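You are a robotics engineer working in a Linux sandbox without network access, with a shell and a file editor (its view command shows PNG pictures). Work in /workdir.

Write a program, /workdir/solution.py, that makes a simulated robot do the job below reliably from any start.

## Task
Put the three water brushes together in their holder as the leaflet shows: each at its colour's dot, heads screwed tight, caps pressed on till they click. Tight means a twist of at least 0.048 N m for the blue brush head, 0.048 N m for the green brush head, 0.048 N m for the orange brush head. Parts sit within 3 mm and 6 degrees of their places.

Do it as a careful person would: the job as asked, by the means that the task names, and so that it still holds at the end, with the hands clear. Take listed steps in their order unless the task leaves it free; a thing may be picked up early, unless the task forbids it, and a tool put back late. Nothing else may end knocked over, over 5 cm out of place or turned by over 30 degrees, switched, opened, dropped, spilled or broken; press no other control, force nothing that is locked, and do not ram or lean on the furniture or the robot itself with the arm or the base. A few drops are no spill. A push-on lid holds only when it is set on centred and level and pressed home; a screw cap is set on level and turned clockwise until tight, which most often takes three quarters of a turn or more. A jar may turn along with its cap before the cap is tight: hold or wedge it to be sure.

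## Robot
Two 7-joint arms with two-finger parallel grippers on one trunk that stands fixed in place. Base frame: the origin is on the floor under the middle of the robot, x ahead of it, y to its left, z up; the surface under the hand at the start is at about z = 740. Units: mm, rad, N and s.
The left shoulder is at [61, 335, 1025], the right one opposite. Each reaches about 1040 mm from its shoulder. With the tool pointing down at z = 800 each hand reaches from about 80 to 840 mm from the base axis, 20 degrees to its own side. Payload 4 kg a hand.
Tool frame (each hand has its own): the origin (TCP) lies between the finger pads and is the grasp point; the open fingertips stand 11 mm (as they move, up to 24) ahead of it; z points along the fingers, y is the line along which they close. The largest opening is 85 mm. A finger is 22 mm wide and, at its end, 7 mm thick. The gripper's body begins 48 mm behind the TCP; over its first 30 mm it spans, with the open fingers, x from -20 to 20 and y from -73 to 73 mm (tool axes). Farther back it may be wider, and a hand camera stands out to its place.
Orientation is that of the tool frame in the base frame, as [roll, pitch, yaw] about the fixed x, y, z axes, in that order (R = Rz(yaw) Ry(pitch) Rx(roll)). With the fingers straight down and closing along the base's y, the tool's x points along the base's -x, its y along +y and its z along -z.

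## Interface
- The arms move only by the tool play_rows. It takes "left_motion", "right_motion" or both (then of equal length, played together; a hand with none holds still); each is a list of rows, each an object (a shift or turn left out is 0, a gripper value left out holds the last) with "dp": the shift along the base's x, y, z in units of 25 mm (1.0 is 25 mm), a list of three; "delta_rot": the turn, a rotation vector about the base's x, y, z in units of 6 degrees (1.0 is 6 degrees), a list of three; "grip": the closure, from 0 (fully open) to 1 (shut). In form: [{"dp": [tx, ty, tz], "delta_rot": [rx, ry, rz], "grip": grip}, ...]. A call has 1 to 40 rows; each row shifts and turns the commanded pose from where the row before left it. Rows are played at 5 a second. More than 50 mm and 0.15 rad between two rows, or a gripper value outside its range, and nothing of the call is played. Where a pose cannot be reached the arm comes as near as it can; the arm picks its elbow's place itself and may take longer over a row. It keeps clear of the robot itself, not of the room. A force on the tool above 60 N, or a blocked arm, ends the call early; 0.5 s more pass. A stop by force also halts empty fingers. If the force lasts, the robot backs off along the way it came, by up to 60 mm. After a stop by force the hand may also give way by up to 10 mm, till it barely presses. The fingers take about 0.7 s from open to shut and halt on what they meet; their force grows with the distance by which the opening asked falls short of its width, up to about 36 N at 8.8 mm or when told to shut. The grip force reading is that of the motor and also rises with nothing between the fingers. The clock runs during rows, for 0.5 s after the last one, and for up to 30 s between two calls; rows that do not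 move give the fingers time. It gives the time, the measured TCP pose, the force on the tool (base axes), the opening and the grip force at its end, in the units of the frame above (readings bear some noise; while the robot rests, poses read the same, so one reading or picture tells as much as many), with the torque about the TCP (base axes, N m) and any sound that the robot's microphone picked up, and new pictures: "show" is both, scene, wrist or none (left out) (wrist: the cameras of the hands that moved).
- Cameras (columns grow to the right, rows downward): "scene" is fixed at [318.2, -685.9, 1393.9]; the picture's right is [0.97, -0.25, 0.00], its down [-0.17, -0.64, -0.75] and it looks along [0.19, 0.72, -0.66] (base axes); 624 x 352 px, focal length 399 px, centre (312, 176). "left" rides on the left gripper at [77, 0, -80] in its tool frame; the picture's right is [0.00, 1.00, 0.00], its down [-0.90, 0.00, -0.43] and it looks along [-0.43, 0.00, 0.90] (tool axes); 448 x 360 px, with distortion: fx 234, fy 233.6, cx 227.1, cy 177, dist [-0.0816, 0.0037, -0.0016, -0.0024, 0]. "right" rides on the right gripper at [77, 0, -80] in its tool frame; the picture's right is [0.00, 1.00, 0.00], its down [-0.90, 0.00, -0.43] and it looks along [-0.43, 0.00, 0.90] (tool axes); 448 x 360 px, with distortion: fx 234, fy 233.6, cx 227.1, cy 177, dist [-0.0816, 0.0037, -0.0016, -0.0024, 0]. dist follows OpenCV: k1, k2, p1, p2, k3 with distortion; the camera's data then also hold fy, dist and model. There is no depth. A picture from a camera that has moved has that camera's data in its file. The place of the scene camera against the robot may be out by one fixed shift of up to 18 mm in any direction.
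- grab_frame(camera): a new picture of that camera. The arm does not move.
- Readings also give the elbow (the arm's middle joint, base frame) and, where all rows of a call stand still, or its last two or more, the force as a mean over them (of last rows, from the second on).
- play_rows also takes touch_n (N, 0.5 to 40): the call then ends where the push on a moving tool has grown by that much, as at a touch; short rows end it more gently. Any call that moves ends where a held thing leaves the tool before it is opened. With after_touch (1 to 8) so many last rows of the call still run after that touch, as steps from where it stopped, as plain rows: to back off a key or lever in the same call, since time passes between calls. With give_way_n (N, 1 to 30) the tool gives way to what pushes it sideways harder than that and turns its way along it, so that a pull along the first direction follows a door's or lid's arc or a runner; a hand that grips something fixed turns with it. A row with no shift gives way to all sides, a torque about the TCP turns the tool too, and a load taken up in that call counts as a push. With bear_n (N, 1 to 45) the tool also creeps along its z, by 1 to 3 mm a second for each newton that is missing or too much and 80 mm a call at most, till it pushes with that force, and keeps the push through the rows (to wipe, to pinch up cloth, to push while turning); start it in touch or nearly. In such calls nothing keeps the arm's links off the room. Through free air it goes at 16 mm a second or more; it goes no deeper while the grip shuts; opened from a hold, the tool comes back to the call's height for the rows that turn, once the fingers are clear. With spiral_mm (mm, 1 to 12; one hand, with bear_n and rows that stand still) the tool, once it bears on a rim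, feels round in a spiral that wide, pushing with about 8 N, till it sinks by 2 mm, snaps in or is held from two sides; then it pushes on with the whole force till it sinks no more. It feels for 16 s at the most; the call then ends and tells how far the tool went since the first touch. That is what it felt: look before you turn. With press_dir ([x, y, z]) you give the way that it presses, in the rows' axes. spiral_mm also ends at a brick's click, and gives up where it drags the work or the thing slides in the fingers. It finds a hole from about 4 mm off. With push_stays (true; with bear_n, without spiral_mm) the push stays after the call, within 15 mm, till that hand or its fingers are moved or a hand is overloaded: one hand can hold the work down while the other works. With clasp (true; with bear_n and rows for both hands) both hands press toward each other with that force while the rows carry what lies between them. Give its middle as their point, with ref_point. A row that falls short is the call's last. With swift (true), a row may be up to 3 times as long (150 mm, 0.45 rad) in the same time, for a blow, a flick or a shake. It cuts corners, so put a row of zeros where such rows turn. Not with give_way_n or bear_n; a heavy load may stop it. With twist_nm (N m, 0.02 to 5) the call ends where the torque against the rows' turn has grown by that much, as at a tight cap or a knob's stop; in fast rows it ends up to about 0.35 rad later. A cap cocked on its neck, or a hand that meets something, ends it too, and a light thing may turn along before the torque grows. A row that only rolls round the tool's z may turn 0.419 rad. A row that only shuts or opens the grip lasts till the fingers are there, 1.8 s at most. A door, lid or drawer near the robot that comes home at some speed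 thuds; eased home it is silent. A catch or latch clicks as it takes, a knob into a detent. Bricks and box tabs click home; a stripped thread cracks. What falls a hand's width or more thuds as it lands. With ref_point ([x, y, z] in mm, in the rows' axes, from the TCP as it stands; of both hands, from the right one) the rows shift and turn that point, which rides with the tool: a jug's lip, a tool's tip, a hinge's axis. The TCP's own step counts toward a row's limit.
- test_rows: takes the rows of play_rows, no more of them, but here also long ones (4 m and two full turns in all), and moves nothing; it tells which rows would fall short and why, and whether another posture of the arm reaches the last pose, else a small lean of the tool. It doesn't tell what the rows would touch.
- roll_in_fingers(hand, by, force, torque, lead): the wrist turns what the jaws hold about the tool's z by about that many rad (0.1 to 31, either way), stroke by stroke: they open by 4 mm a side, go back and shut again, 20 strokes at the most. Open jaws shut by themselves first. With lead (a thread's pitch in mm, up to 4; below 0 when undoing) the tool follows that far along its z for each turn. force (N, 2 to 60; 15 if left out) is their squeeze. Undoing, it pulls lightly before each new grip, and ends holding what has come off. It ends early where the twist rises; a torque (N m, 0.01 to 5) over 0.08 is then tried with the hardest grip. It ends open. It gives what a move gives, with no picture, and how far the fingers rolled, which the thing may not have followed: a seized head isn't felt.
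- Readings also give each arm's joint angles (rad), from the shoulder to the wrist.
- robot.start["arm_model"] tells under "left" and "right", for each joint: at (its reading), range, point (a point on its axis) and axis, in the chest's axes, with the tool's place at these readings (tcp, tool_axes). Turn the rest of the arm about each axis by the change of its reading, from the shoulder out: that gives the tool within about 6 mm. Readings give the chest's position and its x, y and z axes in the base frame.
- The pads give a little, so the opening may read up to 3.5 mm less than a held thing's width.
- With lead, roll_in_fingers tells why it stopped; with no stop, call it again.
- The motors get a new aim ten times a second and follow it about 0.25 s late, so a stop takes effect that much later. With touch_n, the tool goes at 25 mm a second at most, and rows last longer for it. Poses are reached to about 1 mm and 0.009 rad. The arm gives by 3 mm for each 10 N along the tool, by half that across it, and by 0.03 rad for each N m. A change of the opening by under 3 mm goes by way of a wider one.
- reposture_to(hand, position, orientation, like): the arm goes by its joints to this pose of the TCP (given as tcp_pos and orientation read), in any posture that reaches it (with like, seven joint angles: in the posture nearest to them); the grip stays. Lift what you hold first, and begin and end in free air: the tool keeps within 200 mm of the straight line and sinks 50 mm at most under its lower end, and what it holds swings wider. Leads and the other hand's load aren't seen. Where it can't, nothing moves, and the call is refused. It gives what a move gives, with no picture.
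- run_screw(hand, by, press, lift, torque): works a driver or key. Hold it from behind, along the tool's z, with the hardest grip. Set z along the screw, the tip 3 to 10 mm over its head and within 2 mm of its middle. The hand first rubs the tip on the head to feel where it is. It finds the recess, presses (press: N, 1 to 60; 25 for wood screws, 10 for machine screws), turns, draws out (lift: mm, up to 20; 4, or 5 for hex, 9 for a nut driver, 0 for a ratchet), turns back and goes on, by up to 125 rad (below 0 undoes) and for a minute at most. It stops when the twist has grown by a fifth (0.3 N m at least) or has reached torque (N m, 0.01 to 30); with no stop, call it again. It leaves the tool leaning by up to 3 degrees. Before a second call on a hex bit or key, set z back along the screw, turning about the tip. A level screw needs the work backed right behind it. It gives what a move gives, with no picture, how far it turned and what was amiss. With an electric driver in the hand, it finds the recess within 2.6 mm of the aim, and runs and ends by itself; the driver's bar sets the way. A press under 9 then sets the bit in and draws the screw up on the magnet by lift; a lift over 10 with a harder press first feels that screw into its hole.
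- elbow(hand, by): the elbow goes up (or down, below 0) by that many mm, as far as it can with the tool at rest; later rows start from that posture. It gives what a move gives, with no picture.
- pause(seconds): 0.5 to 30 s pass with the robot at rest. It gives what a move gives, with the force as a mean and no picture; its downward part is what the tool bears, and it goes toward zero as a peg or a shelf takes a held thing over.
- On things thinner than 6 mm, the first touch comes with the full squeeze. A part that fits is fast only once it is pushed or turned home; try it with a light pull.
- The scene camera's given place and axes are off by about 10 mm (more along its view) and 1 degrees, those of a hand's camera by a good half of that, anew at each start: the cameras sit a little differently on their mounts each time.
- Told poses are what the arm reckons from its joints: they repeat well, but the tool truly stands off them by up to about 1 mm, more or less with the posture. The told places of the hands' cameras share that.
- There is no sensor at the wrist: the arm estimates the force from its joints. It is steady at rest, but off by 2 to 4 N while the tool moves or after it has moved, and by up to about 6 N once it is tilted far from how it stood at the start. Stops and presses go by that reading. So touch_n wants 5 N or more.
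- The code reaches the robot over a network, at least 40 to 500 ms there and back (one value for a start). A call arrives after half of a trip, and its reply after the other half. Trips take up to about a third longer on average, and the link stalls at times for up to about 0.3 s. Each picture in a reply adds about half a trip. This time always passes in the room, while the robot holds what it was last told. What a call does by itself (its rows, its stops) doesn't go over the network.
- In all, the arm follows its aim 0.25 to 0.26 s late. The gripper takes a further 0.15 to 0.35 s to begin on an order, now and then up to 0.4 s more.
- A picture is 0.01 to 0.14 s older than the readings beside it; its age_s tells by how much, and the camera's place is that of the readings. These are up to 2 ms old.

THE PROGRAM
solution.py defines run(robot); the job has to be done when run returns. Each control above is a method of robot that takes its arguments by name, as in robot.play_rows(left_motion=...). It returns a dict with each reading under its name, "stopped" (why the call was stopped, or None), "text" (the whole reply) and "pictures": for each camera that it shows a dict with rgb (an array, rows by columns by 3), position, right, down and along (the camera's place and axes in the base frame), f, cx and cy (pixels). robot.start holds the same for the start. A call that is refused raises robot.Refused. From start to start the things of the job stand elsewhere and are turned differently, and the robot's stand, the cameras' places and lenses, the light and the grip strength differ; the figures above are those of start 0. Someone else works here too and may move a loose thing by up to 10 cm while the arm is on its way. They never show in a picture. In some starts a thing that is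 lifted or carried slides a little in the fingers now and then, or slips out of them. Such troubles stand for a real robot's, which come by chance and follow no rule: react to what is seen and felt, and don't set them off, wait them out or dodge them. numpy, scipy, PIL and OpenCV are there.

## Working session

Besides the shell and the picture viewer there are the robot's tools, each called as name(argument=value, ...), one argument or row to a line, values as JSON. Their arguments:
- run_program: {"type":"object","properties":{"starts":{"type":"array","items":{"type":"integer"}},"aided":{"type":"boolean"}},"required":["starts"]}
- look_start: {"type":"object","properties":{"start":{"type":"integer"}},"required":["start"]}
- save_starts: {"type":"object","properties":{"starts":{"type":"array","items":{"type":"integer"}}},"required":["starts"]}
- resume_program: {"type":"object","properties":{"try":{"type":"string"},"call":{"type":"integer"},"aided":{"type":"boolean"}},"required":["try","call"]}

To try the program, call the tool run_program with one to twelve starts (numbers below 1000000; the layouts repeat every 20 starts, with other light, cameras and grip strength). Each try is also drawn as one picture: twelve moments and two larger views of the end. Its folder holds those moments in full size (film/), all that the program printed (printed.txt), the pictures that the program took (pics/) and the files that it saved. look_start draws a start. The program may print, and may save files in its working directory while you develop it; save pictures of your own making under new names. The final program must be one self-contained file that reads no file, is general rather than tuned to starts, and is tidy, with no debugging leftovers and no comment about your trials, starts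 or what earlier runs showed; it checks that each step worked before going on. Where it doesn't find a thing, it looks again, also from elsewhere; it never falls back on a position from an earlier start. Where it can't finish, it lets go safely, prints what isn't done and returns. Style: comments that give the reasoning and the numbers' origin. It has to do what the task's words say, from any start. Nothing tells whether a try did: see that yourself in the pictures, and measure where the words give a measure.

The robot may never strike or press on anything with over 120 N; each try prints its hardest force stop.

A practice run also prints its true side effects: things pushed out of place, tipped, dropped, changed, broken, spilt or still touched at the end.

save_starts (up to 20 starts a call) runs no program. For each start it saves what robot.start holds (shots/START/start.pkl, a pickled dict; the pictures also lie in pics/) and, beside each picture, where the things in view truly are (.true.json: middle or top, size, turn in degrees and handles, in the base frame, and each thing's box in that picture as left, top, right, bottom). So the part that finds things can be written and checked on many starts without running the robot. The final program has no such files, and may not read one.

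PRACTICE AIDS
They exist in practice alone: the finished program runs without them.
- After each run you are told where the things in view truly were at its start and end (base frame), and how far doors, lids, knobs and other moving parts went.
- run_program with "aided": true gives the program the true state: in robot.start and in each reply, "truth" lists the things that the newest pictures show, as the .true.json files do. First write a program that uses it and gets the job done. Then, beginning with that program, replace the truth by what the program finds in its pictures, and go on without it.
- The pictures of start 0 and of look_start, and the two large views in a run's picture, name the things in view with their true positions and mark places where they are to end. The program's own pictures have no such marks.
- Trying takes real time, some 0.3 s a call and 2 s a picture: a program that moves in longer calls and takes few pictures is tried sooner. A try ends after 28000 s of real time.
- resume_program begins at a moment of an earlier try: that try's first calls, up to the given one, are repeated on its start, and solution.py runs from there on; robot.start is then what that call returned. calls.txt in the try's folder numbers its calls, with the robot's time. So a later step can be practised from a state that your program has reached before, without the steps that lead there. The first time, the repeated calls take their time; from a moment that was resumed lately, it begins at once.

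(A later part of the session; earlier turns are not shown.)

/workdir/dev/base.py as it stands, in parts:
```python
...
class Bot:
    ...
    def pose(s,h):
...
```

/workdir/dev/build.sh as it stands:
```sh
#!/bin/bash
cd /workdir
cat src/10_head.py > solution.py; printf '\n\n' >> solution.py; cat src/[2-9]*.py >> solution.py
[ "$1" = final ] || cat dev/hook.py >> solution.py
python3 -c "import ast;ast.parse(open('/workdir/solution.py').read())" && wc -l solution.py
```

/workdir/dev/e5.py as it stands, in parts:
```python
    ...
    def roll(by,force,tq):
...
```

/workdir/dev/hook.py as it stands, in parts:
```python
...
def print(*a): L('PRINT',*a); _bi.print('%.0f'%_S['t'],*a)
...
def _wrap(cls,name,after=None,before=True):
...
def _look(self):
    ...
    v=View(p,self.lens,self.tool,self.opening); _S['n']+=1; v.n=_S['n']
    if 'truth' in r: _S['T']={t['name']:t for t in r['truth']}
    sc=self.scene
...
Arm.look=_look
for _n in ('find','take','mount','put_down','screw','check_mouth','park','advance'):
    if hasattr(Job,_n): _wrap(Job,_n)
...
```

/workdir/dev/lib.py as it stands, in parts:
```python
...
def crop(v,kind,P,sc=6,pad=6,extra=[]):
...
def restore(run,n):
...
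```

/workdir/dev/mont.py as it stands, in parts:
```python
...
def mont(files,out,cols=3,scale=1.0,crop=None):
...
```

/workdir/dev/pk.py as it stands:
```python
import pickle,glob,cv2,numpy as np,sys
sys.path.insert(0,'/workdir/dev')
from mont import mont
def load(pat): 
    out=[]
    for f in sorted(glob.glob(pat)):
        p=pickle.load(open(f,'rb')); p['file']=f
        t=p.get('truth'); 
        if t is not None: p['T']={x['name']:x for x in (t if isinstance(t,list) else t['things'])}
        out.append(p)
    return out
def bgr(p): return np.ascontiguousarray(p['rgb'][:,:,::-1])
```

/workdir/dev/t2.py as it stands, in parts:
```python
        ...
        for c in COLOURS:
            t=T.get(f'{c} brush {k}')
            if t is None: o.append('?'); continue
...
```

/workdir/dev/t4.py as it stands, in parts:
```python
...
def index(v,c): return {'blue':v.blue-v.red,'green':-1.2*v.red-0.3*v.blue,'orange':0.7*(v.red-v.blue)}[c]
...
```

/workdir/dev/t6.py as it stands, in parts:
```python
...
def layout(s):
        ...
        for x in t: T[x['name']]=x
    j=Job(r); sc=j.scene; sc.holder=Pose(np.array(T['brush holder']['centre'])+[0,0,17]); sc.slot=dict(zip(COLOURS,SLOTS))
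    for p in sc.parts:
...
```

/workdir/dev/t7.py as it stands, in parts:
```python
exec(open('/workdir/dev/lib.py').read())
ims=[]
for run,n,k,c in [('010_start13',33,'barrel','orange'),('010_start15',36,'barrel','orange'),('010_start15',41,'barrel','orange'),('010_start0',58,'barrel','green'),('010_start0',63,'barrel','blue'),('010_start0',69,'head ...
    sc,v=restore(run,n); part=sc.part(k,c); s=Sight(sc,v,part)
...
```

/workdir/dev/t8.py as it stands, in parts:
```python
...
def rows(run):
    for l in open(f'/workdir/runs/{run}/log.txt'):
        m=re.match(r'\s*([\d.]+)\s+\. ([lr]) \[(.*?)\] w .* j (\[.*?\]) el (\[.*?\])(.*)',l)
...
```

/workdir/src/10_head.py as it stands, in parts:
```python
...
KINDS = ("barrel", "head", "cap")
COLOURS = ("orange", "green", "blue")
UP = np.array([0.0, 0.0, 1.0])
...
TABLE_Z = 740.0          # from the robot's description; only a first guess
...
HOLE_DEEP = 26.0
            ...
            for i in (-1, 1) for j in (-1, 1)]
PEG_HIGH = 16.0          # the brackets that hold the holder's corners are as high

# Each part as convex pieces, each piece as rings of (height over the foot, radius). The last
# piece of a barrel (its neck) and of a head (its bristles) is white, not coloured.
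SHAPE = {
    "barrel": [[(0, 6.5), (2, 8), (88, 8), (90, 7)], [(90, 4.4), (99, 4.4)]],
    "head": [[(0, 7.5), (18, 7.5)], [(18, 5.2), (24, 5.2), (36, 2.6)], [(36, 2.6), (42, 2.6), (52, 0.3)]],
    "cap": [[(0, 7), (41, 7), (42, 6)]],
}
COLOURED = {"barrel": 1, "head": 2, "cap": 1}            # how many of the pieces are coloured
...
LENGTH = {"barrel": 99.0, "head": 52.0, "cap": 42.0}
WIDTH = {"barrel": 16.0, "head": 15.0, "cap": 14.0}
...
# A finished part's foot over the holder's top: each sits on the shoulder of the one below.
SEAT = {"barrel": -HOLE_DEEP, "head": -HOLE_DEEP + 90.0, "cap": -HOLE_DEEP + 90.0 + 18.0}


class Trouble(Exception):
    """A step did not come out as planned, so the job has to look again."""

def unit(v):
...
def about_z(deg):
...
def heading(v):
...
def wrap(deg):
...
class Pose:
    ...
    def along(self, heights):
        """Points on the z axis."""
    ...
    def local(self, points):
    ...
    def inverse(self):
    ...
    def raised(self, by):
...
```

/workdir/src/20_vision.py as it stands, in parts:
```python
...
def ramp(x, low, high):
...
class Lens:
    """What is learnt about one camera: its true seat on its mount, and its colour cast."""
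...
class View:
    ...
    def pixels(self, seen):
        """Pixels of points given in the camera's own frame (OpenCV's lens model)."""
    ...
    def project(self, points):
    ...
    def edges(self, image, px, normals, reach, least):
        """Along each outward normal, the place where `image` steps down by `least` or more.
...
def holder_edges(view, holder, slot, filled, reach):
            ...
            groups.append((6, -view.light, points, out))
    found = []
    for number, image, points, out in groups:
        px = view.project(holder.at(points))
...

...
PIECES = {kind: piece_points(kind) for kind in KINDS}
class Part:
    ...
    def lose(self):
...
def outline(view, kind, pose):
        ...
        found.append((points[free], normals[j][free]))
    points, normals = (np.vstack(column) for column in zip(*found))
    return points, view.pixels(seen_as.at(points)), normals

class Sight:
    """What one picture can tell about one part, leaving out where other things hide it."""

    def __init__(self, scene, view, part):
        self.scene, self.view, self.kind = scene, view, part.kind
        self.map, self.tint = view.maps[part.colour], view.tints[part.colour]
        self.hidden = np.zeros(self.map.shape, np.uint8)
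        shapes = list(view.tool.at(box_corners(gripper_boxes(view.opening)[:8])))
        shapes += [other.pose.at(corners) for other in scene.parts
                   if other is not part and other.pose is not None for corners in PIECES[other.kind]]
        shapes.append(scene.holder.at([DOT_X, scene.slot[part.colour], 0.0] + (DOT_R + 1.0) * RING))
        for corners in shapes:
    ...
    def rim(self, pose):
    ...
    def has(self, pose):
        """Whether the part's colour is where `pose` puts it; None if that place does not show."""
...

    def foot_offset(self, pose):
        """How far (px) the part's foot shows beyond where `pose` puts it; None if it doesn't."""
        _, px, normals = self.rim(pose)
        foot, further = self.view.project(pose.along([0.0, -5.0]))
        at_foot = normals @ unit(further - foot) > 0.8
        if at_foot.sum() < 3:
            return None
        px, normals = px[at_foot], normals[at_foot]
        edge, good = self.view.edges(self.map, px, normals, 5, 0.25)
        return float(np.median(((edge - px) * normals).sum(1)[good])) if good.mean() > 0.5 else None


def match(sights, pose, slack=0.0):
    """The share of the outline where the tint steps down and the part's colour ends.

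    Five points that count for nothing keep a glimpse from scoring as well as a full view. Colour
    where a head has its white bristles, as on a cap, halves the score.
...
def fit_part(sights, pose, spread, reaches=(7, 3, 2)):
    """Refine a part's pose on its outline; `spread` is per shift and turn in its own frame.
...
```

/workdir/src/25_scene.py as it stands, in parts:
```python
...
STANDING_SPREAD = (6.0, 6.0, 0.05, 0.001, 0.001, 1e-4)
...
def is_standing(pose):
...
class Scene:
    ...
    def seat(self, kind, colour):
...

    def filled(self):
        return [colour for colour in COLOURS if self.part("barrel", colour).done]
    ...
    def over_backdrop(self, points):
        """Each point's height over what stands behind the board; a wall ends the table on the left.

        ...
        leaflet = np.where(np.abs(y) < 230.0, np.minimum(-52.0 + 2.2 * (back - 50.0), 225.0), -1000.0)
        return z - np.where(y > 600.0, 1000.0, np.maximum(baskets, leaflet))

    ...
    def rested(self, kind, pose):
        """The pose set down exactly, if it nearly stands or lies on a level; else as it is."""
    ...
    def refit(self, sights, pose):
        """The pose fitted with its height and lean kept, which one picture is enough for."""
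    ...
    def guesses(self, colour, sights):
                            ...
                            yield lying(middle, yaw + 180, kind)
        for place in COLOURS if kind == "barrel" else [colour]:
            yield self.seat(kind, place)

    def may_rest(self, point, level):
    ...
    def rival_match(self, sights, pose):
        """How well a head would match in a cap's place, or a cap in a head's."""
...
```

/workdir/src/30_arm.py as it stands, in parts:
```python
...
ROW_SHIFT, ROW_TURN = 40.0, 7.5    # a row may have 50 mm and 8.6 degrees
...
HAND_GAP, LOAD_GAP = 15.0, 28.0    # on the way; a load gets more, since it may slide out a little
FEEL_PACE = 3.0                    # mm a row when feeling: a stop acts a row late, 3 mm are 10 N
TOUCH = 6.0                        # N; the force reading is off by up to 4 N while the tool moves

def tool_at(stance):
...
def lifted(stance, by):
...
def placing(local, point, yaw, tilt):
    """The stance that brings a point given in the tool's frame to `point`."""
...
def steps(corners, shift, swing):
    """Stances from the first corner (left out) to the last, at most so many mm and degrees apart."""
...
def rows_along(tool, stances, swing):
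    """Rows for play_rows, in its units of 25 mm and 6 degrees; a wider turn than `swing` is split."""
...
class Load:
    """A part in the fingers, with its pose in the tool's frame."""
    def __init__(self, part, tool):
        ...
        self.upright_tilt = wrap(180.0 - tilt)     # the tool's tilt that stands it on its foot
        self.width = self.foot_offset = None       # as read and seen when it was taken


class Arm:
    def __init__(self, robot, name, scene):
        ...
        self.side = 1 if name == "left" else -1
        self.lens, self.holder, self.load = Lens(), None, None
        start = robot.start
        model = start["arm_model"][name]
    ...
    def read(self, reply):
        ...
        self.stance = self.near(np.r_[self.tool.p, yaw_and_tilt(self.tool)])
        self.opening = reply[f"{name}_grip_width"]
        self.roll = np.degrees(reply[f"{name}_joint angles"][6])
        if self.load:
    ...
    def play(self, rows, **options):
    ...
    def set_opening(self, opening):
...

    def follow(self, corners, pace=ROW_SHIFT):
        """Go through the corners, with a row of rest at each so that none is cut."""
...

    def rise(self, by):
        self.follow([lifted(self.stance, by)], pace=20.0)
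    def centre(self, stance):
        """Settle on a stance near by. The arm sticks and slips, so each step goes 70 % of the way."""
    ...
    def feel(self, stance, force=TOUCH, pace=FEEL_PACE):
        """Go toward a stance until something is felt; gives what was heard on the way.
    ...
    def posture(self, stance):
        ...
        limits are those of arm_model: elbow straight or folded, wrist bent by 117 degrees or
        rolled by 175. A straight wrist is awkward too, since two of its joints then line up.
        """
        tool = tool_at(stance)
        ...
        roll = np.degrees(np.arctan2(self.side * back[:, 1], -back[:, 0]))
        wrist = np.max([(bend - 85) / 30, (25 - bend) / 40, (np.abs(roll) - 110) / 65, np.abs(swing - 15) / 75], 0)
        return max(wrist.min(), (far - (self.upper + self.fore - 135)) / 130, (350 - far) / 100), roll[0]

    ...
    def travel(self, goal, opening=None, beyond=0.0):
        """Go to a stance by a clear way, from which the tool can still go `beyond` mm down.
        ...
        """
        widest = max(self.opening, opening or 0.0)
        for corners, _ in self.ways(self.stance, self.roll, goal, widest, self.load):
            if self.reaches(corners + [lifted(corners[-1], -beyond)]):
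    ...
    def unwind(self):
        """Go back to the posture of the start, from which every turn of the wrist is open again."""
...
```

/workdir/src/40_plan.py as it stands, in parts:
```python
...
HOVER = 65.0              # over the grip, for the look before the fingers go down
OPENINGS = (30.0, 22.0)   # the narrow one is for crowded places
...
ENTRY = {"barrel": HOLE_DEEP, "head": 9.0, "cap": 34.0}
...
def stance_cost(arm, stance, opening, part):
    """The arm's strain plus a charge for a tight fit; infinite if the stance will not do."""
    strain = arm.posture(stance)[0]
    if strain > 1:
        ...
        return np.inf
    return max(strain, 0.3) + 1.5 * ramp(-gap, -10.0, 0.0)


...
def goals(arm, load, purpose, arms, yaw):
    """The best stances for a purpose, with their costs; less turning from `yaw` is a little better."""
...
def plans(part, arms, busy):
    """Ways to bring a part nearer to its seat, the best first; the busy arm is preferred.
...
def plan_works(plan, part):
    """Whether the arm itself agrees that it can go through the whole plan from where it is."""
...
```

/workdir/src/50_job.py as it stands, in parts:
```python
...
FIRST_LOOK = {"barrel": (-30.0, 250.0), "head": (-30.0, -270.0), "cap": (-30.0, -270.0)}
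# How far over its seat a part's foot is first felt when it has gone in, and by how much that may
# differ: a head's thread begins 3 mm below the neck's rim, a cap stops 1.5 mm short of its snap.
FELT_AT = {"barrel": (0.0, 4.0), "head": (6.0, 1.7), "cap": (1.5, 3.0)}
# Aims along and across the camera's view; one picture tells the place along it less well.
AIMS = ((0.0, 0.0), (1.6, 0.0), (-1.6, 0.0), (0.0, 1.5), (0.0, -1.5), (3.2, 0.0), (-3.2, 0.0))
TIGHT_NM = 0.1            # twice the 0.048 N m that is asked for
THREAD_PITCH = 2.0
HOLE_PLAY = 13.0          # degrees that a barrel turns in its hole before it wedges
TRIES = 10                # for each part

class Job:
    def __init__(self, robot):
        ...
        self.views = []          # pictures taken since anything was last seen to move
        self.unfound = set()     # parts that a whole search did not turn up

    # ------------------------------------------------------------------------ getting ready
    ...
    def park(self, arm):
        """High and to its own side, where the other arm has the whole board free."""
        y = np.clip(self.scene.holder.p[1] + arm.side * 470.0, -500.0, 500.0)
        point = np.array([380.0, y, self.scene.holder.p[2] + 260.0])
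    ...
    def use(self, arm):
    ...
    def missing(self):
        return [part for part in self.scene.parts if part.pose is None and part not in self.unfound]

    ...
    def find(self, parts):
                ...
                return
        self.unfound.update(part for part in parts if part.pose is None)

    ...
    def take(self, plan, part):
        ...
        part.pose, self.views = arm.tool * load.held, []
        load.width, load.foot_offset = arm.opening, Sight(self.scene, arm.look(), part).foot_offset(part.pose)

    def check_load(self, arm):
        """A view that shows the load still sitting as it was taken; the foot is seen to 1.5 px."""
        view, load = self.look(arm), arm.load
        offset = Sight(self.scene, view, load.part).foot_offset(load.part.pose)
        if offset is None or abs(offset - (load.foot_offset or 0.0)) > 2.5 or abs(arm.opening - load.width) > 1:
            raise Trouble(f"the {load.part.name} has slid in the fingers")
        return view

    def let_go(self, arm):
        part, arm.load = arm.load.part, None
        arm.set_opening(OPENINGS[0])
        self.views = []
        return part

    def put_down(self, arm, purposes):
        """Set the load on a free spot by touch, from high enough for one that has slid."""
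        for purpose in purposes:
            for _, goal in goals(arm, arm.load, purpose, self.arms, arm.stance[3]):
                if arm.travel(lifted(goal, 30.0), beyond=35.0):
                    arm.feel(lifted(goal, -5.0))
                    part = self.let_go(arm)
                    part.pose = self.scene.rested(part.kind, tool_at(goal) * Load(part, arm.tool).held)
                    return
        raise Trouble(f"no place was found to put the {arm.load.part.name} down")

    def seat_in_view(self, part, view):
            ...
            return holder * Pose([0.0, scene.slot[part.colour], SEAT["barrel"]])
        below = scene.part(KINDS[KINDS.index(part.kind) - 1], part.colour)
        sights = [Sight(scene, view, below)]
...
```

```bash
cd /workdir; cat > dev/t9.py <<'EOF'
exec(open('/workdir/dev/lib.py').read())
import re
E={}
for run in ('010_start0','010_start10','010_start13','010_start15'):
    n=0; cal={}
    for l in open(f'runs/{run}/log.txt'):
        w=l.split()
        if len(w)>2 and w[1]=='LOOK': n=int(w[2])
        if len(w)>3 and (w[1]=='CONF' or w[1]=='SEAT' and w[3]!='barrel'):
            sc,v=restore(run,n); c,k=w[2],w[3]
            if w[1]=='SEAT':
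                k=KINDS[KINDS.index(k)-1]; part=sc.part(k,c); s=[Sight(sc,v,part)]
                P=fit_part(s,sc.seat(k,c),STANDING_SPREAD); r=0
            else:
                part=sc.part(k,c); s=[Sight(sc,v,part)]; P=sc.refit(s,part.pose); r=sc.rival_match(s,P)
            t=v.p['T'].get(f'{c} brush {k}'); h=v.p['T'].get('brush holder')
            if t is None: continue
            hc={'010_start0':(535,-30),'010_start10':(435,120),'010_start13':(485,-30),'010_start15':(585,-80)}[run]
            d=P.along(LENGTH[k]/2)-t['centre']; d[:2]-=(sc.holder.p[:2]-hc)*(w[1]=='SEAT')
            f=unit(np.r_[v.tool.R[:2,0],0]); E.setdefault((w[1],k,c if w[1]=='SEAT' else '',is_standing(P)),[]).append((d@f,d@np.cross(UP,f),match(s,P),r))
for key,e in sorted(E.items()):
    e=np.array(e); print(key,len(e),'along %.2f+-%.2f max %.1f across %.2f+-%.2f max %.1f match min %.2f med %.2f rival max %.2f'%(e[:,0].mean(),e[:,0].std(),abs(e[:,0]).max(),e[:,1].mean(),e[:,1].std(),abs(e[:,1]).max(),e[:,2].min(),np.median(e[:,2]),e[:,3].max()))
EOF
python3 dev/t9.py
python3 - <<'EOF'
p='/workdir/src/20_vision.py'; s=open(p).read()
old=s[s.index("    found = []\n    for i, (corners, flat, normals, side) in enumerate(hulls[:COLOURED[kind]]):"):s.index("    points, normals = (np.vstack(column) for column in zip(*found))\n    return points, view.pixels(seen_as")]
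new='''    # Seen from the tip's side, the white piece stands before the coloured ones and bounds them too.
    white_leads = seen_as.inverse().p[2] > SHAPE[kind][-1][0][0]
    found = []
    for i, (corners, flat, normals, side) in enumerate(hulls[:COLOURED[kind] + white_leads]):
        ends = np.r_[0, np.cumsum(np.linalg.norm(side, axis=1))]
        s = np.linspace(0, ends[-1], int(np.clip(ends[-1] / 2, 12, 200)), endpoint=False)
        j = np.searchsorted(ends, s, side="right") - 1
        share = ((s - ends[j]) / np.maximum(ends[j + 1] - ends[j], 1e-9))[:, None]
        at = flat[j] + share * side[j]
        beyond = np.full(len(s), np.inf)                       # px outside the nearest other piece
        for _, other, other_normals, _ in hulls[:i] + hulls[i + 1:]:
            beyond = np.minimum(beyond, ((at[:, None] - other) * other_normals).sum(-1).max(axis=1))
        outward = 1.0 if i < COLOURED[kind] else -1.0
        shows = outward * beyond > 1.0
        points = corners[j] + share * (np.roll(corners, -1, axis=0)[j] - corners[j])
        found.append((points[shows], outward * normals[j][shows]))
'''
s=s.replace(old,new); open(p,'w').write(s)
EOF
echo; python3 dev/t9.py
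```

```text
('CONF', 'barrel', '', False) 65 along -0.42+-0.58 max 1.7 across 0.24+-0.74 max 1.4 match min 0.82 med 0.96 rival max 0.00
('CONF', 'cap', '', False) 4 along 0.39+-0.89 max 1.2 across -0.50+-0.65 max 1.2 match min 0.81 med 0.86 rival max 0.68
('CONF', 'cap', '', True) 23 along -0.07+-0.80 max 1.3 across 0.01+-0.66 max 1.6 match min 0.86 med 0.91 rival max 0.54
('CONF', 'head', '', True) 30 along -0.19+-0.69 max 1.3 across 0.03+-0.66 max 1.8 match min 0.75 med 0.86 rival max 0.60
('SEAT', 'barrel', 'blue', True) 3 along 0.37+-0.28 max 0.7 across -0.17+-0.33 max 0.6 match min 0.85 med 0.87 rival max 0.00
('SEAT', 'barrel', 'green', True) 3 along -0.63+-0.38 max 0.9 across -0.30+-0.36 max 0.6 match min 0.85 med 0.87 rival max 0.00
('SEAT', 'barrel', 'orange', True) 8 along 1.15+-0.87 max 2.3 across -0.11+-0.24 max 0.5 match min 0.66 med 0.75 rival max 0.00
('SEAT', 'head', 'blue', True) 3 along 1.27+-2.24 max 4.4 across -0.16+-0.29 max 0.5 match min 0.52 med 0.64 rival max 0.00
('SEAT', 'head', 'green', True) 3 along 1.17+-2.09 max 4.1 across -0.23+-0.32 max 0.5 match min 0.57 med 0.62 rival max 0.00
('SEAT', 'head', 'orange', True) 4 along 0.11+-0.31 max 0.4 across -0.09+-0.29 max 0.4 match min 0.67 med 0.68 rival max 0.00

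('CONF', 'barrel', '', False) 65 along -0.42+-0.58 max 1.7 across 0.24+-0.74 max 1.4 match min 0.82 med 0.96 rival max 0.00
('CONF', 'cap', '', False) 4 along 0.39+-0.89 max 1.2 across -0.50+-0.65 max 1.2 match min 0.81 med 0.86 rival max 0.63
('CONF', 'cap', '', True) 23 along -0.07+-0.80 max 1.3 across 0.01+-0.66 max 1.6 match min 0.86 med 0.91 rival max 0.63
('CONF', 'head', '', True) 30 along -0.19+-0.65 max 1.3 across 0.03+-0.66 max 1.8 match min 0.78 med 0.87 rival max 0.60
('SEAT', 'barrel', 'blue', True) 3 along -0.19+-0.08 max 0.3 across -0.11+-0.25 max 0.4 match min 0.89 med 0.90 rival max 0.00
('SEAT', 'barrel', 'green', True) 3 along -0.76+-0.23 max 0.9 across -0.23+-0.30 max 0.5 match min 0.89 med 0.90 rival max 0.00
('SEAT', 'barrel', 'orange', True) 8 along -0.32+-0.18 max 0.5 across -0.18+-0.20 max 0.4 match min 0.74 med 0.79 rival max 0.00
('SEAT', 'head', 'blue', True) 3 along -1.06+-0.20 max 1.3 across 0.97+-1.65 max 3.3 match min 0.31 med 0.68 rival max 0.00
('SEAT', 'head', 'green', True) 3 along -0.31+-0.30 max 0.7 across -0.11+-0.52 max 0.6 match min 0.69 med 0.74 rival max 0.00
('SEAT', 'head', 'orange', True) 4 along 0.31+-0.37 max 0.7 across -0.13+-0.30 max 0.4 match min 0.74 med 0.74 rival max 0.00
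```

```bash
cd /workdir; cat > dev/t7.py <<'EOF'
exec(open('/workdir/dev/lib.py').read())
ims=[]
for run,n,k,c in [('010_start13',66,'head','blue'),('010_start13',62,'head','green'),('010_start15',74,'head','blue'),('010_start15',77,'head','blue')]:
    sc,v=restore(run,n); part=sc.part(k,c); s=Sight(sc,v,part)
    for sp in (6,1):
        P=fit_part([s],sc.seat(k,c),(sp,sp)+STANDING_SPREAD[2:],(7,3,2) if sp>1 else (4,2))
        im=crop(v,k,P,6,15,[(s.rim(P)[1],(0,255,255))]); ims.append(im); print(run,n,sp,P.p-sc.seat(k,c).p,match([s],P))
mont(ims,'/tmp/m.png',4)
EOF
python3 dev/t7.py
```

```text
010_start13 66 6 [-1.72 -1.95  0.  ] 0.31028607
010_start13 66 1 [0.29 0.09 0.  ] 0.7222978
010_start13 62 6 [-0.52  0.63 -0.  ] 0.7368421
010_start13 62 1 [-0.22  0.35 -0.  ] 0.7222222
010_start15 74 6 [ 2.13 -1.23  0.  ] 0.73450434
010_start15 74 1 [ 0.29 -0.23  0.  ] 0.46037048
010_start15 77 6 [0. 0. 0.] 0.0
010_start15 77 1 [0. 0. 0.] 0.0Traceback (most recent call last):
  File "/workdir/dev/t7.py", line 8, in <module>
    mont(ims,'/tmp/m.png',4)
    ~~~~^^^^^^^^^^^^^^^^^^^^
  File "/workdir/dev/mont.py", line 7, in mont
    im=cv2.resize(im,None,fx=scale,fy=scale,interpolation=cv2.INTER_CUBIC)
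cv2.error: OpenCV(4.12.0) /io/opencv/modules/imgproc/src/resize.cpp:4208: error: (-215:Assertion failed) !ssize.empty() in function 'resize'
```

View /tmp/m.png

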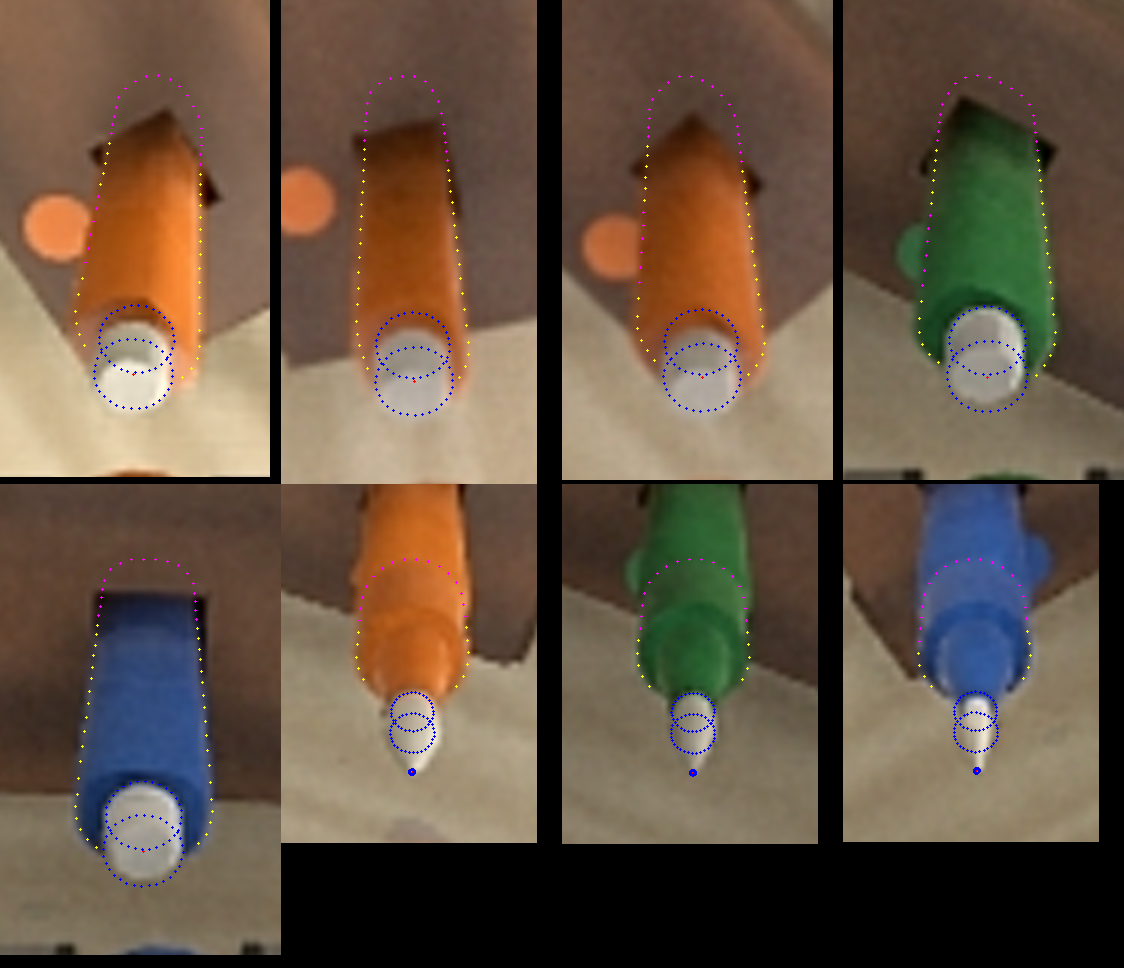

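```bash
cd /workdir; python3 - <<'EOF'
def sub(p,old,new,count=1):
    s=open(p).read(); assert s.count(old)>=1,(p,old[:60]); open(p,'w').write(s.replace(old,new) if count==0 else s.replace(old,new,count))
V='/workdir/src/20_vision.py'
sub(V,'''    """What one picture can tell about one part, leaving out where other things hide it."""

    def __init__(self, scene, view, part):
''','''    """What one picture can tell about one part, leaving out where other things hide it.

    Nothing but the fingers comes before a held part, yet its own colour behind it hides its rim.
    """

    def __init__(self, scene, view, part, held=False):
''')
sub(V,'''        shapes += [other.pose.at(corners) for other in scene.parts
                   if other is not part and other.pose is not None for corners in PIECES[other.kind]]
''','''        for other in scene.parts:
            if other is not part and other.pose is not None and (other.colour == part.colour or not held):
                shapes += [other.pose.at(corners) for corners in PIECES[other.kind]]
''')
s=open(V).read()
old=s[s.index("    def foot_offset(self, pose):"):s.index("def match(sights")]
sub(V,old,'''    def foot_offset(self, pose):
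        """How far along its axis the part's foot shows beyond where `pose` puts it.

        Gives None if that place is hidden, and infinity if there is no foot within about 4 mm.
        """
        _, px, normals = self.rim(pose)
        foot, further = self.view.project(pose.along([0.0, -1.0]))
        at_foot, per_mm = normals @ unit(further - foot) > 0.8, np.linalg.norm(further - foot)
        if at_foot.sum() < 3 or per_mm < 0.4:
            return None
        px, normals = px[at_foot], normals[at_foot]
        edge, good = self.view.edges(self.map, px, normals, np.ceil(4 * per_mm), 0.25)
        return np.median(((edge - px) * normals).sum(1)[good]) / per_mm if good.mean() > 0.5 else np.inf


''')
EOF
cat > /tmp/t.py <<'EOF'
exec(open('/workdir/dev/lib.py').read())
for run in ('010_start0','010_start10','010_start13','010_start15'):
    o=[]
    for l in open(f'runs/{run}/log.txt'):
        w=l.split()
        if len(w)>3 and w[1]=='LOOK':
            sc,v=restore(run,int(w[2])); part=sc.part(w[5],w[4]); f=Sight(sc,v,part,True).foot_offset(part.pose)
            o.append(('| ' if part.pose.p[2]<790 else '')+w[4][0]+w[5][0]+('None' if f is None else ' %.1f'%f))
    print(run,*o)
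EOF
python3 /tmp/t.py
```

```text
010_start0 | ob 0.3 ob 1.5 | gb 0.3 gb 1.7 | gb 0.1 gb 2.8 | gb 0.1 gb 2.2 | gb -0.2 gb 1.9 | gb -0.0 gb 1.6 | bb 0.0 bb 0.8 | oh -0.8 oh 0.5 | gh -0.7 gh 1.0 | gh -0.5 gh -1.1 | bh -0.2 bh -0.6 | oc 0.1 oc 0.1 | gc -0.8 gc -0.5 | bc -0.5 bc 0.3
010_start10 | ob 0.2 ob 1.7 | gb 0.0 gb 3.3 | gb 0.1 gb 2.0 | gb 0.3 gb 2.3 | gb -0.1 gb 1.8 | gb 0.2 gb 2.1 | gb -0.5 gb 1.9 | gb 0.1 gb 2.2 | gb -0.3 gb 1.8 | gb 0.1 gb 2.1 | gb -0.1 gb 2.0 | bb 0.0 bb 2.4 | bb -0.2 bb 2.1 | bb 1.1 | bb -0.3 bb 2.2 | bb -0.1 bb 2.1 | bb -0.3 bb 1.9 | bb 0.3 bb 2.4 | oh -0.2 oh 0.3 | oc 0.1 oc -0.4
010_start13 | ob 0.5 ob 0.9 | gb 0.0 gb 0.7 | bb 0.3 bb 1.2 | oh -0.0 oh -0.8 ohNone | oh -0.4 oh 0.2 | gh -0.1 gh -0.2 | bh 0.2 bh 0.0 | oc -0.1 oc 0.0 | gc -0.0 | gc 0.3 gc 0.6 | bc 0.4 bc 0.4
010_start15 | ob 0.2 | ob -0.1 ob 1.1 | gb 0.5 gb 1.4 | bb 0.3 bb 1.3 | oh -0.4 oh -0.5 ohNone | oh -0.1 oh -0.6 ohNone | oh -0.1 oh -0.2 ohNone | oh -0.6 oh -1.1 | gh 0.8 gh -1.1 | bh -0.1 bh -0.3 | oc 0.2 oc 0.2 | gc 0.3 gc -0.0 | bc -0.3 bc -0.2 | bc -0.6 bc -1.1
```

```bash
cd /workdir; cat > dev/ed.py <<'EOF'
def sub(p,old,new):
    p='/workdir/src/'+p; s=open(p).read(); assert s.count(old)==1,(p,s.count(old),old[:70]); open(p,'w').write(s.replace(old,new))
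def between(p,a,b,new):
    p='/workdir/src/'+p; s=open(p).read(); assert s.count(a)==1,(p,a,s.count(a)); i=s.index(a); j=len(s) if b is None else s.index(b,i); open(p,'w').write(s[:i]+new+s[j:])
H,V,S,A,P,J='10_head.py','20_vision.py','25_scene.py','30_arm.py','40_plan.py','50_job.py'
EOF
python3 - <<'EOF'
exec(open('/workdir/dev/ed.py').read())
sub(V,"no foot within about 4 mm.","no foot within about 6 mm.")
sub(V,"np.ceil(4 * per_mm)","np.ceil(6 * per_mm)")
sub(H,'''PEG_HIGH = 16.0          # the brackets that hold the holder's corners are as high
''','''PEG_HIGH = 16.0          # the brackets that hold the holder's corners are as high
WALL_Y = 605.0           # a wall ends the table on the left
''')
sub(H,'''SEAT = {"barrel": -HOLE_DEEP, "head": -HOLE_DEEP + 90.0, "cap": -HOLE_DEEP + 90.0 + 18.0}
''','''SEAT = {"barrel": -HOLE_DEEP, "head": -HOLE_DEEP + 90.0, "cap": -HOLE_DEEP + 90.0 + 18.0}
# How far over its seat a part rests until it is fastened: a head's thread begins 3 mm below the
# neck's rim, a cap stops 1.5 mm short of its snap.
LOOSE = {"barrel": 0.0, "head": 6.0, "cap": 1.5}
''')
sub(S,'''"""Each point's height over what stands behind the board; a wall ends the table on the left.''','''"""Each point's height over what stands behind the board, or over the wall.''')
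sub(S,"y > 600.0","y > WALL_Y")
sub(S,'''    def filled(self):''','''    def below(self, part):
        """The part that a head or a cap goes on."""
        return self.part(KINDS[KINDS.index(part.kind) - 1], part.colour)

    def on_seat(self, part):
        """Whether the part is on its seat already, fastened or not."""
        x, y, z = self.seat(part.kind, part.colour).local(part.pose.p)
        return part.pose.lean < 5 and np.hypot(x, y) < 5 and abs(z) < 10

    def filled(self):''')
sub(S,'''        for place in COLOURS if kind == "barrel" else [colour]:
            yield self.seat(kind, place)
''','''        for place in COLOURS if kind == "barrel" else [colour]:
            yield from (self.seat(kind, place).raised(height) for height in {0.0, LOOSE[kind]})
''')

sub(A,'''TOUCH = 6.0 ''','''ELBOW_RADIUS, ELBOW_PACE = 55.0, 30.0     # the elbow moves by up to 30 mm in a row
TOUCH = 6.0 ''')
sub(A,'''        self.lens, self.holder, self.load = Lens(), None, None
''','''        self.lens, self.load = Lens(), None
        self.holder = None                   # the holder's pose as this arm reckons it
        self.aim, self.setbacks = None, []   # the last goal, and those that led to trouble
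''')
sub(A,'''        self.opening = reply[f"{name}_grip_width"]
''','''        self.opening, self.elbow = reply[f"{name}_grip_width"], reply[f"{name}_elbow"]
''')
between(A,"    def follow(self, corners","    def rise(self",'''    def wall_gap(self, elbows):
        holder = self.scene.holder
        return WALL_Y - ELBOW_RADIUS - holder.local(elbows)[..., 1] if holder else ELBOW_PACE

    def play_off_the_wall(self, rows):
        """The arm swings its elbow as it likes, so a call has no more rows than the wall allows."""
        while rows:
            gap = self.wall_gap(self.elbow)
            count = max(1, int(gap / ELBOW_PACE))
            if self.play(rows[:count])["stopped"]:
                raise Trouble(f"the {self.name} arm was stopped on its way")
            rows = rows[count:]
            if self.wall_gap(self.elbow) < min(gap - 2, 2.5 * ELBOW_PACE):
                self.read(self.robot.elbow(hand=self.name, by=80.0))
                if self.wall_gap(self.elbow) < min(gap - 2, ELBOW_PACE):
                    raise Trouble(f"the {self.name} elbow comes too near the wall")

    def follow(self, corners, pace=ROW_SHIFT):
        """Go through the corners, with a row of rest at each so that none is cut.

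        Rows count from the commanded pose, which a touch or a press leaves up to 15 mm off the
        true one, so a first miss of that size is made up for.
        """
        for way in (corners, corners[-1:]):
            stops = [self.stance] + [corner for corner in way for _ in range(2)]
            self.play_off_the_wall(rows_along(self.tool, steps(stops, pace, ROW_TURN), 8.4))
            self.stance[3] += 360.0 * round((way[-1][3] - self.stance[3]) / 360.0)
            miss = np.abs(way[-1] - self.stance)
            if miss.max() < 3:
                return
            if miss.max() > 20:
                break
        raise Trouble(f"the {self.name} arm did not get where it was sent")

''')
sub(A,'''        rolled by 175. A straight wrist is awkward too, since two of its joints then line up.
''','''        rolled by 175. A straight wrist is awkward too, since two of its joints then line up, and
        so is an elbow near the wall.
''')
sub(A,'''        wrist = np.max([(bend - 85) / 30, (25 - bend) / 40, (np.abs(roll) - 110) / 65, np.abs(swing - 15) / 75], 0)
        return max(wrist.min(), (far''','''        strain = np.max([(bend - 85) / 30, (25 - bend) / 40, (np.abs(roll) - 110) / 65, np.abs(swing - 15) / 75,
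                         (200 - self.wall_gap(elbows)) / 150 + 0 * swing], axis=0)
        return max(strain.min(), (far''')
sub(A,'''        widest = max(self.opening, opening or 0.0)
''','''        self.aim, widest = goal, max(self.opening, opening or 0.0)
''')
sub(P,'''    """The arm's strain plus a charge for a tight fit; infinite if the stance will not do."""
''','''    """The arm's strain, with charges for a tight fit and for setbacks; infinite if it will not do."""
''')
sub(P,'''    return max(strain, 0.3) + 1.5 * ramp(-gap, -10.0, 0.0)
''','''    setbacks = sum(np.linalg.norm(stance[:2] - bad[:2]) < 25 and abs(wrap(stance[3] - bad[3])) < 25
                   and abs(stance[4] - bad[4]) < 5 for bad in arm.setbacks)
    return max(strain, 0.3) + 1.5 * ramp(-gap, -10.0, 0.0) + 0.5 * setbacks
''')
EOF
grep -n "posture\|yaw_for" src/*.py | cut -c1-140
```

```text
src/30_arm.py:171:    def posture(self, stance):
src/30_arm.py:194:    def yaw_for(self, point, roll):
src/30_arm.py:196:        return self.side * (self.posture(np.r_[point, 0.0, 0.0])[1] - roll)
src/30_arm.py:221:            rolls = [self.posture(stance)[1] for stance in [start] + steps([start, end], 150.0, 40.0)]
src/30_arm.py:255:        """Go back to the posture of the start, from which every turn of the wrist is open again."""
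src/30_arm.py:258:        self.read(self.robot.reposture_to(hand=name, position=start[f"{name}_tcp_pos"],
src/40_plan.py:58:    strain = arm.posture(stance)[0]
src/40_plan.py:88:        yaws = [arm.yaw_for(seat.p, roll) for roll in rolls] if in_line else []
src/50_job.py:53:        if not any(arm.travel(np.r_[point, arm.yaw_for(point, roll), 0.0]) for roll in rolls):
src/50_job.py:67:        if arm.posture(stance)[0] < 1:
src/50_job.py:78:            view = self.peer(arm, holder.p, arm.yaw_for(holder.p, sense * roll), tilt, far)
src/50_job.py:136:                view = self.peer(arm, point, arm.yaw_for(point, roll), -12.0, 250.0)
```

```bash
cd /workdir; python3 - <<'EOF'
exec(open('/workdir/dev/ed.py').read())
sub(A," / 150 + 0 * swing]"," / 150]")
between(J,"# How far over its seat a part's foot is first felt","# Aims along",'''# By how much the height at which a part is first felt may differ from that at which it rests loose.
# A miss is felt higher by 26 mm for a barrel, by 3 mm for a head and by 10 mm or more for a cap.
LEEWAY = {"barrel": 7.0, "head": 1.7, "cap": 3.0}
SLIDE = {"barrel": 4.5, "head": 2.5, "cap": 2.5}     # the fingers sag by 3 mm when they lie level
''')
sub(J,"TRIES = 10                # for each part","TRIES = 10                # for each step of the job")
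sub(J,"        self.unfound = set()     # parts that a whole search did not turn up\n","        self.given_up = set()    # parts that a whole search did not turn up, or that will not fasten\n")
sub(J,"part not in self.unfound]","part not in self.given_up]")
sub(J,"self.unfound.update(","self.given_up.update(")
sub(J,"arm.side * 470.0","arm.side * 440.0")
sub(J,'''        load.width, load.foot_offset = arm.opening, Sight(self.scene, arm.look(), part).foot_offset(part.pose)
''','''        load.width = arm.opening
''')
sub(A,"        self.width = self.foot_offset = None       # as read and seen when it was taken\n","        self.width = None                          # as read when it was taken\n")
between(J,"    def check_load(self, arm):","    def put_down(",'''    def check_load(self, arm):
        """A view that shows the load still sitting as it was taken."""
        view, part = self.look(arm), arm.load.part
        offset = Sight(self.scene, view, part, held=True).foot_offset(part.pose)
        if abs(offset or 0.0) > SLIDE[part.kind] or abs(arm.opening - arm.load.width) > 1:
            raise Trouble(f"the {part.name} has slid in the fingers")
        return view

    def let_go(self, arm):
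        part, arm.load = arm.load.part, None
        arm.set_opening(OPENINGS[0])
        self.views = []
        return part

''')
between(J,"        below = scene.part(KINDS",None,'''        below = scene.below(part)
        sights, seat = [Sight(scene, view, below)], scene.seat(below.kind, below.colour)
        pose = max((fit_part(sights, seat, STANDING_SPREAD, (reach, 3, 2)) for reach in (3, 5, 7)),
                   key=lambda pose: match(sights, pose))
        if match(sights, pose) < 0.4 or np.linalg.norm(pose.p - seat.p) > 5:
            if sights[0].has(seat) is False:
                below.lose()
                raise Trouble(f"the {below.name} is not where it was put")
            pose = seat
        return pose.raised(SEAT[part.kind] - SEAT[below.kind])

    def set_on(self, arm):
        """Carry the load over its seat and lower it till it is felt to be in; gives what was heard."""
        load, part, kind = arm.load, arm.load.part, arm.load.part.kind
        over, near = ENTRY[kind] + LOAD_GAP + 2.0, ENTRY[kind] + 5.0
        goal = next((goal for _, goal in goals(arm, load, "mount", self.arms, arm.stance[3])
                     if arm.travel(lifted(goal, over), beyond=over)), None)
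        if goal is None:
            raise Trouble(f"no way to the seat of the {part.name} was found")
        for aim in AIMS:
            seat = self.seat_in_view(part, self.check_load(arm))
            goal = placing(load.held.p, seat.p + about_z(goal[3]) @ [*aim, 0.0], *goal[3:])
            arm.feel(lifted(goal, near), pace=5.0)
            arm.centre(np.r_[goal[:2], arm.stance[2], goal[3:]])
            heard = arm.feel(lifted(goal, LOOSE[kind] - LEEWAY[kind] - 2.0))
            if abs(part.pose.p[2] - seat.p[2] - LOOSE[kind]) < LEEWAY[kind]:
                return heard
            arm.rise(goal[2] + over - arm.stance[2])
        raise Trouble(f"the {part.name} does not go onto its seat")

    def screw(self, arm):
        """Screw the head down and tight; gives whether it is.

        The barrel turns along until it wedges in its hole, so both are turned back afterwards.
        """
        part, arm.load = arm.load.part, None
        gap = part.pose.p[2] - self.scene.seat("head", part.colour).p[2]
        for _ in range(4):
            reply = arm.read(self.robot.roll_in_fingers(hand=arm.name, by=22.0, force=15.0, torque=TIGHT_NM,
                                                        lead=THREAD_PITCH))
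            gap -= reply["fingers rolled"] / (2 * np.pi) * THREAD_PITCH
            arm.set_opening(WIDTH["head"] - 5.0)
            if "rose to the torque" in reply["text"] and gap < LEEWAY["head"]:
                arm.follow([arm.stance + [0.0, 0.0, 0.0, HOLE_PLAY, 0.0]])
                return True
        return False

    def press(self, arm):
        """Press the cap until it is heard to click, which takes about 10 N; gives whether it did."""
        return any(arm.play([{}] * 8, bear_n=force).get("heard") for force in (18.0, 25.0, 32.0))

    def mount(self, arm):
        """Put the load on its seat and fasten it. Once on, it is not pulled off: the brush would follow."""
        part = arm.load.part
        clicked = not self.scene.on_seat(part) and self.set_on(arm)
        fast = {"barrel": lambda: True, "head": lambda: self.screw(arm),
                "cap": lambda: bool(clicked) or self.press(arm)}[part.kind]()
        self.let_go(arm)
        part.pose, part.done = self.scene.seat(part.kind, part.colour), fast
        if not fast:
            self.given_up.add(part)
        arm.rise(ENTRY[part.kind] + 15.0)
        if Sight(self.scene, arm.look(), part).has(part.pose) is False:
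            part.lose()
            raise Trouble(f"the {part.name} did not stay on its seat")

    # ------------------------------------------------------------------------ the whole job

    def recover(self):
        """After trouble, put down what is held and free the fingers."""
        arm = self.busy
        if arm and arm.load and not self.scene.on_seat(arm.load.part):
            self.put_down(arm, ("stand", "lay"))
        elif arm and arm.opening < OPENINGS[1] - 2:
            self.let_go(arm)

    def advance(self, part):
        """One step that brings the part nearer to its seat."""
        if self.missing():
            self.find(self.missing())
        if part.pose is None:
            raise Trouble(f"the {part.name} was not found")
        if part.kind == "barrel" and self.scene.on_seat(part):
            part.done = True
            return
        if part.kind == "cap" and not is_standing(part.pose):
            self.check_mouth(part)
        for plan in plans(part, self.arms, self.busy):
            self.use(plan.arm)
            if plan_works(plan, part):
                self.take(plan, part)
                if plan.purpose == "mount":
                    self.mount(plan.arm)
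                else:
                    self.put_down(plan.arm, [plan.purpose])
                return
        self.busy.unwind()
        raise Trouble(f"no grip on the {part.name} was found")

    def persist(self, step, thing, finished):
        """Repeat a step until it is finished; what led to trouble is avoided the next time."""
        for arm in self.arms:
            arm.setbacks = []
        for _ in range(TRIES):
            if finished():
                return
            try:
                self.recover()
                step(thing)
            except (Trouble, self.robot.Refused) as trouble:
                print(f"Trying again: {trouble}.")
                if self.busy and self.busy.aim is not None:
                    self.busy.setbacks.append(self.busy.aim)

    def is_due(self, part):
        return not part.done and part not in self.given_up and (part.kind == "barrel" or self.scene.below(part).done)

    def inspect(self):
        """Look at the brushes from the side; a part that does not show on its seat is to be done again."""
        scene = self.scene
        middle, yaw = scene.holder.p + 70.0 * UP, heading(scene.holder.R[:, 0])
        for aside, tilt in itertools.product((0.0, 25.0, -25.0, 180.0), (-25.0, -10.0)):
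            view = self.peer(self.busy, middle, yaw + 180.0 + aside, tilt, 220.0)
            if view:
                for part in scene.parts:
                    if part.done and Sight(scene, view, part).has(part.pose) is False:
                        part.lose()
                return

    def assemble(self):
        self.find_holder()
        for arm, kinds in zip(self.arms, (KINDS[:1], KINDS[1:])):
            self.persist(self.learn_camera, arm, lambda: arm.holder)
            if not arm.holder:
                raise Trouble(f"the {arm.name} camera's place is not known")
            parts = [part for part in self.scene.parts if part.kind in kinds]
            self.persist(self.find, parts, lambda: not set(parts) & set(self.missing()))
        for _ in range(2):          # a second round makes up for what the first one left
            for part in self.scene.parts:
                self.persist(self.advance, part, lambda: not self.is_due(part))
            self.recover()
            self.inspect()
            if all(part.done for part in self.scene.parts):
                return

    def withdraw(self):
        """Leave nothing in the fingers, and the hand well over the work."""
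        arm = self.busy
        if arm:
            try:
                self.recover()
            finally:
                if arm.load:
                    arm.feel(np.r_[arm.stance[:2], TABLE_Z, arm.stance[3:]])
                    self.let_go(arm)
                arm.rise(max(0.0, self.scene.holder.p[2] + 260.0 - arm.stance[2]))


def run(robot):
    job = Job(robot)
    for step in (job.assemble, job.withdraw):
        try:
            step()
        except (Trouble, robot.Refused) as trouble:
            print(f"Stopped: {trouble}.")
    undone = [part.name for part in job.scene.parts if not part.done]
    print(f"Not done: {', '.join(undone)}." if undone else "All three brushes are put together.")
''')
sub(J,'''        part, arm.load = arm.load.part, None
        arm.set_opening(OPENINGS[0])
        self.views = []
        return part
''','''        arm.load, self.views = None, []
        arm.set_opening(OPENINGS[0])
''')
sub(J,'''        """Set the load on a free spot by touch, from high enough for one that has slid."""
''','''        """Set the load on a free spot by touch, from high enough for one that has slid."""
        part = arm.load.part
''')
sub(J,'''                    part = self.let_go(arm)
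                    part.pose = self.scene.rested(part.kind, tool_at(goal) * Load(part, arm.tool).held)
                    return
        raise Trouble(f"no place was found to put the {arm.load.part.name} down")''','''                    part.pose = self.scene.rested(part.kind, tool_at(goal) * arm.load.held)
                    self.let_go(arm)
                    arm.rise(HOVER)
                    return
        raise Trouble(f"no place was found to put the {part.name} down")''')
EOF
python3 - <<'EOF'
p='/workdir/dev/hook.py'; s=open(p).read()
s=s.replace("'check_mouth','park','advance')","'check_mouth','park','advance','inspect','withdraw')")
s=s.replace("    if 'truth' in r:","    if 'truth' in r:")
s+='''
_wrap(Arm,'unwind')
'''
open(p,'w').write(s)
EOF
dev/build.sh; python3 dev/t6.py
```

```text
1767 solution.py
0 [535. -30.] lm1.0/30 lm1.1/40 lm1.1/30 rm0.7/0 rm0.7/0 rm0.7/0 rm0.6/0 rm0.7/0 rm0.7/0 1.8
1 [485. -80.] lm0.9/40 lm1.1/40 lm0.9/40 rm0.9/0 rm0.7/0 rm0.7/0 rm0.7/0 rm0.8/0 rm0.6/0 2.0
2 [535. -30.] lm1.0/30 lm1.1/40 lm1.1/30 rm0.7/0 rm0.7/0 rm0.7/0 rm0.6/0 rm0.6/0 rm0.7/0 2.0
3 [485.  20.] lm0.9/40 lm1.0/40 lm1.1/40 rm0.7/0 rm0.7/0 rm0.7/0 rm0.6/0 rm0.6/0 rm0.6/0 1.7
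4 [435.  70.] lm0.9/40 lm1.2/50 lm2.3/40 rm1.0/0 rm0.7/0 lm1.2/0 rm0.7/0 rm0.6/0 rm0.6/0 1.8
5 [435. -30.] lm0.8/40 lm1.1/40 lm1.0/40 rm1.1/0 rm0.7/0 rm0.7/0 rm0.6/0 rm1.0/0 rm0.6/0 1.9
6 [485. -30.] lm0.9/40 lm1.1/40 lm0.9/40 rm0.7/0 rm0.7/0 rm0.7/0 rm0.6/0 rm0.7/0 rm0.6/0 1.3
7 [535. -30.] lm1.0/30 lm1.1/40 lm1.1/30 rm0.7/0 rs0.8/-20 rm0.7/0 rm0.8/0 rm0.6/0 rm0.6/0 3.4
8 [485. -80.] lm0.9/40 lm1.1/40 lm0.9/40 rm0.7/0 rs0.8/-20 rm0.9/0 rm0.6/0 rm0.6/0 rm0.6/0 3.7
9 [485.  70.] lm1.5/40 lm1.2/40 lm1.6/40 rm0.7/0 rm0.7/0 rm1.0/0 rm0.6/0 rm0.6/0 rm0.8/0 2.4
10 [435. 120.] lm1.1/40 lm1.4/50 lm2.3/40 rm0.7/0 rm0.7/0 rm1.0/0 rm0.6/0 rm0.6/0 rm0.9/0 2.4
11 [435. 120.] lm1.1/40 lm1.4/50 lm2.3/40 rm0.7/0 rm0.7/0 rm0.9/0 rm0.6/0 rm0.6/0 rm0.9/0 2.9
12 [535.  70.] lm1.1/40 lm1.2/40 lm1.3/40 rm0.7/0 rm0.8/0 rm1.1/0 rm0.7/0 rm0.8/0 rm1.1/0 2.3
13 [485. -30.] lm0.9/40 lm1.1/40 lm0.9/40 rm0.7/0 rm0.8/0 rm0.7/0 rm0.7/0 rs0.8/50 rm0.6/0 1.9
14 [535. -80.] lm1.1/30 lm1.1/40 lm1.1/40 rm0.7/0 rm0.7/0 rs1.0/50 rm0.6/0 rm0.6/0 rm0.6/0 1.8
15 [585. -80.] lm1.4/30 lm1.2/30 lm1.3/30 rm0.7/0 rm0.7/0 rm0.7/0 rm0.7/0 rm1.2/0 rm0.7/0 1.5
16 [535.  70.] lm1.1/40 lm1.2/40 lm1.3/40 rm0.7/0 rm0.8/0 rm1.1/0 rm0.6/0 rm0.8/0 rm1.2/0 2.2
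17 [535. 120.] lm1.1/40 lm1.4/40 lm1.7/40 rm0.7/0 rm1.0/0 rm1.3/0 rm2.7/0n rm1.1/0 lm1.6/0 2.1
18 [435. -30.] lm0.8/40 lm1.1/40 lm1.0/40 rm0.7/0 rm0.7/0 rm1.0/0 rm0.7/0 rm0.6/0 rm0.6/0 2.4
19 [535. -80.] lm1.1/30 lm1.1/40 lm1.1/30 rm0.7/0 rm0.7/0 rm0.7/0 rm0.6/0 rm0.6/0 rm0.6/0 1.6
```

```bash
cd /workdir; python3 - <<'EOF'
exec(open('/workdir/dev/ed.py').read())
sub(J,'''            if all(part.done for part in self.scene.parts):
                return
''','''            if all(part.done for part in self.scene.parts):
                return
            self.given_up.clear()
''')
EOF
dev/build.sh
```

```text
1768 solution.py
```

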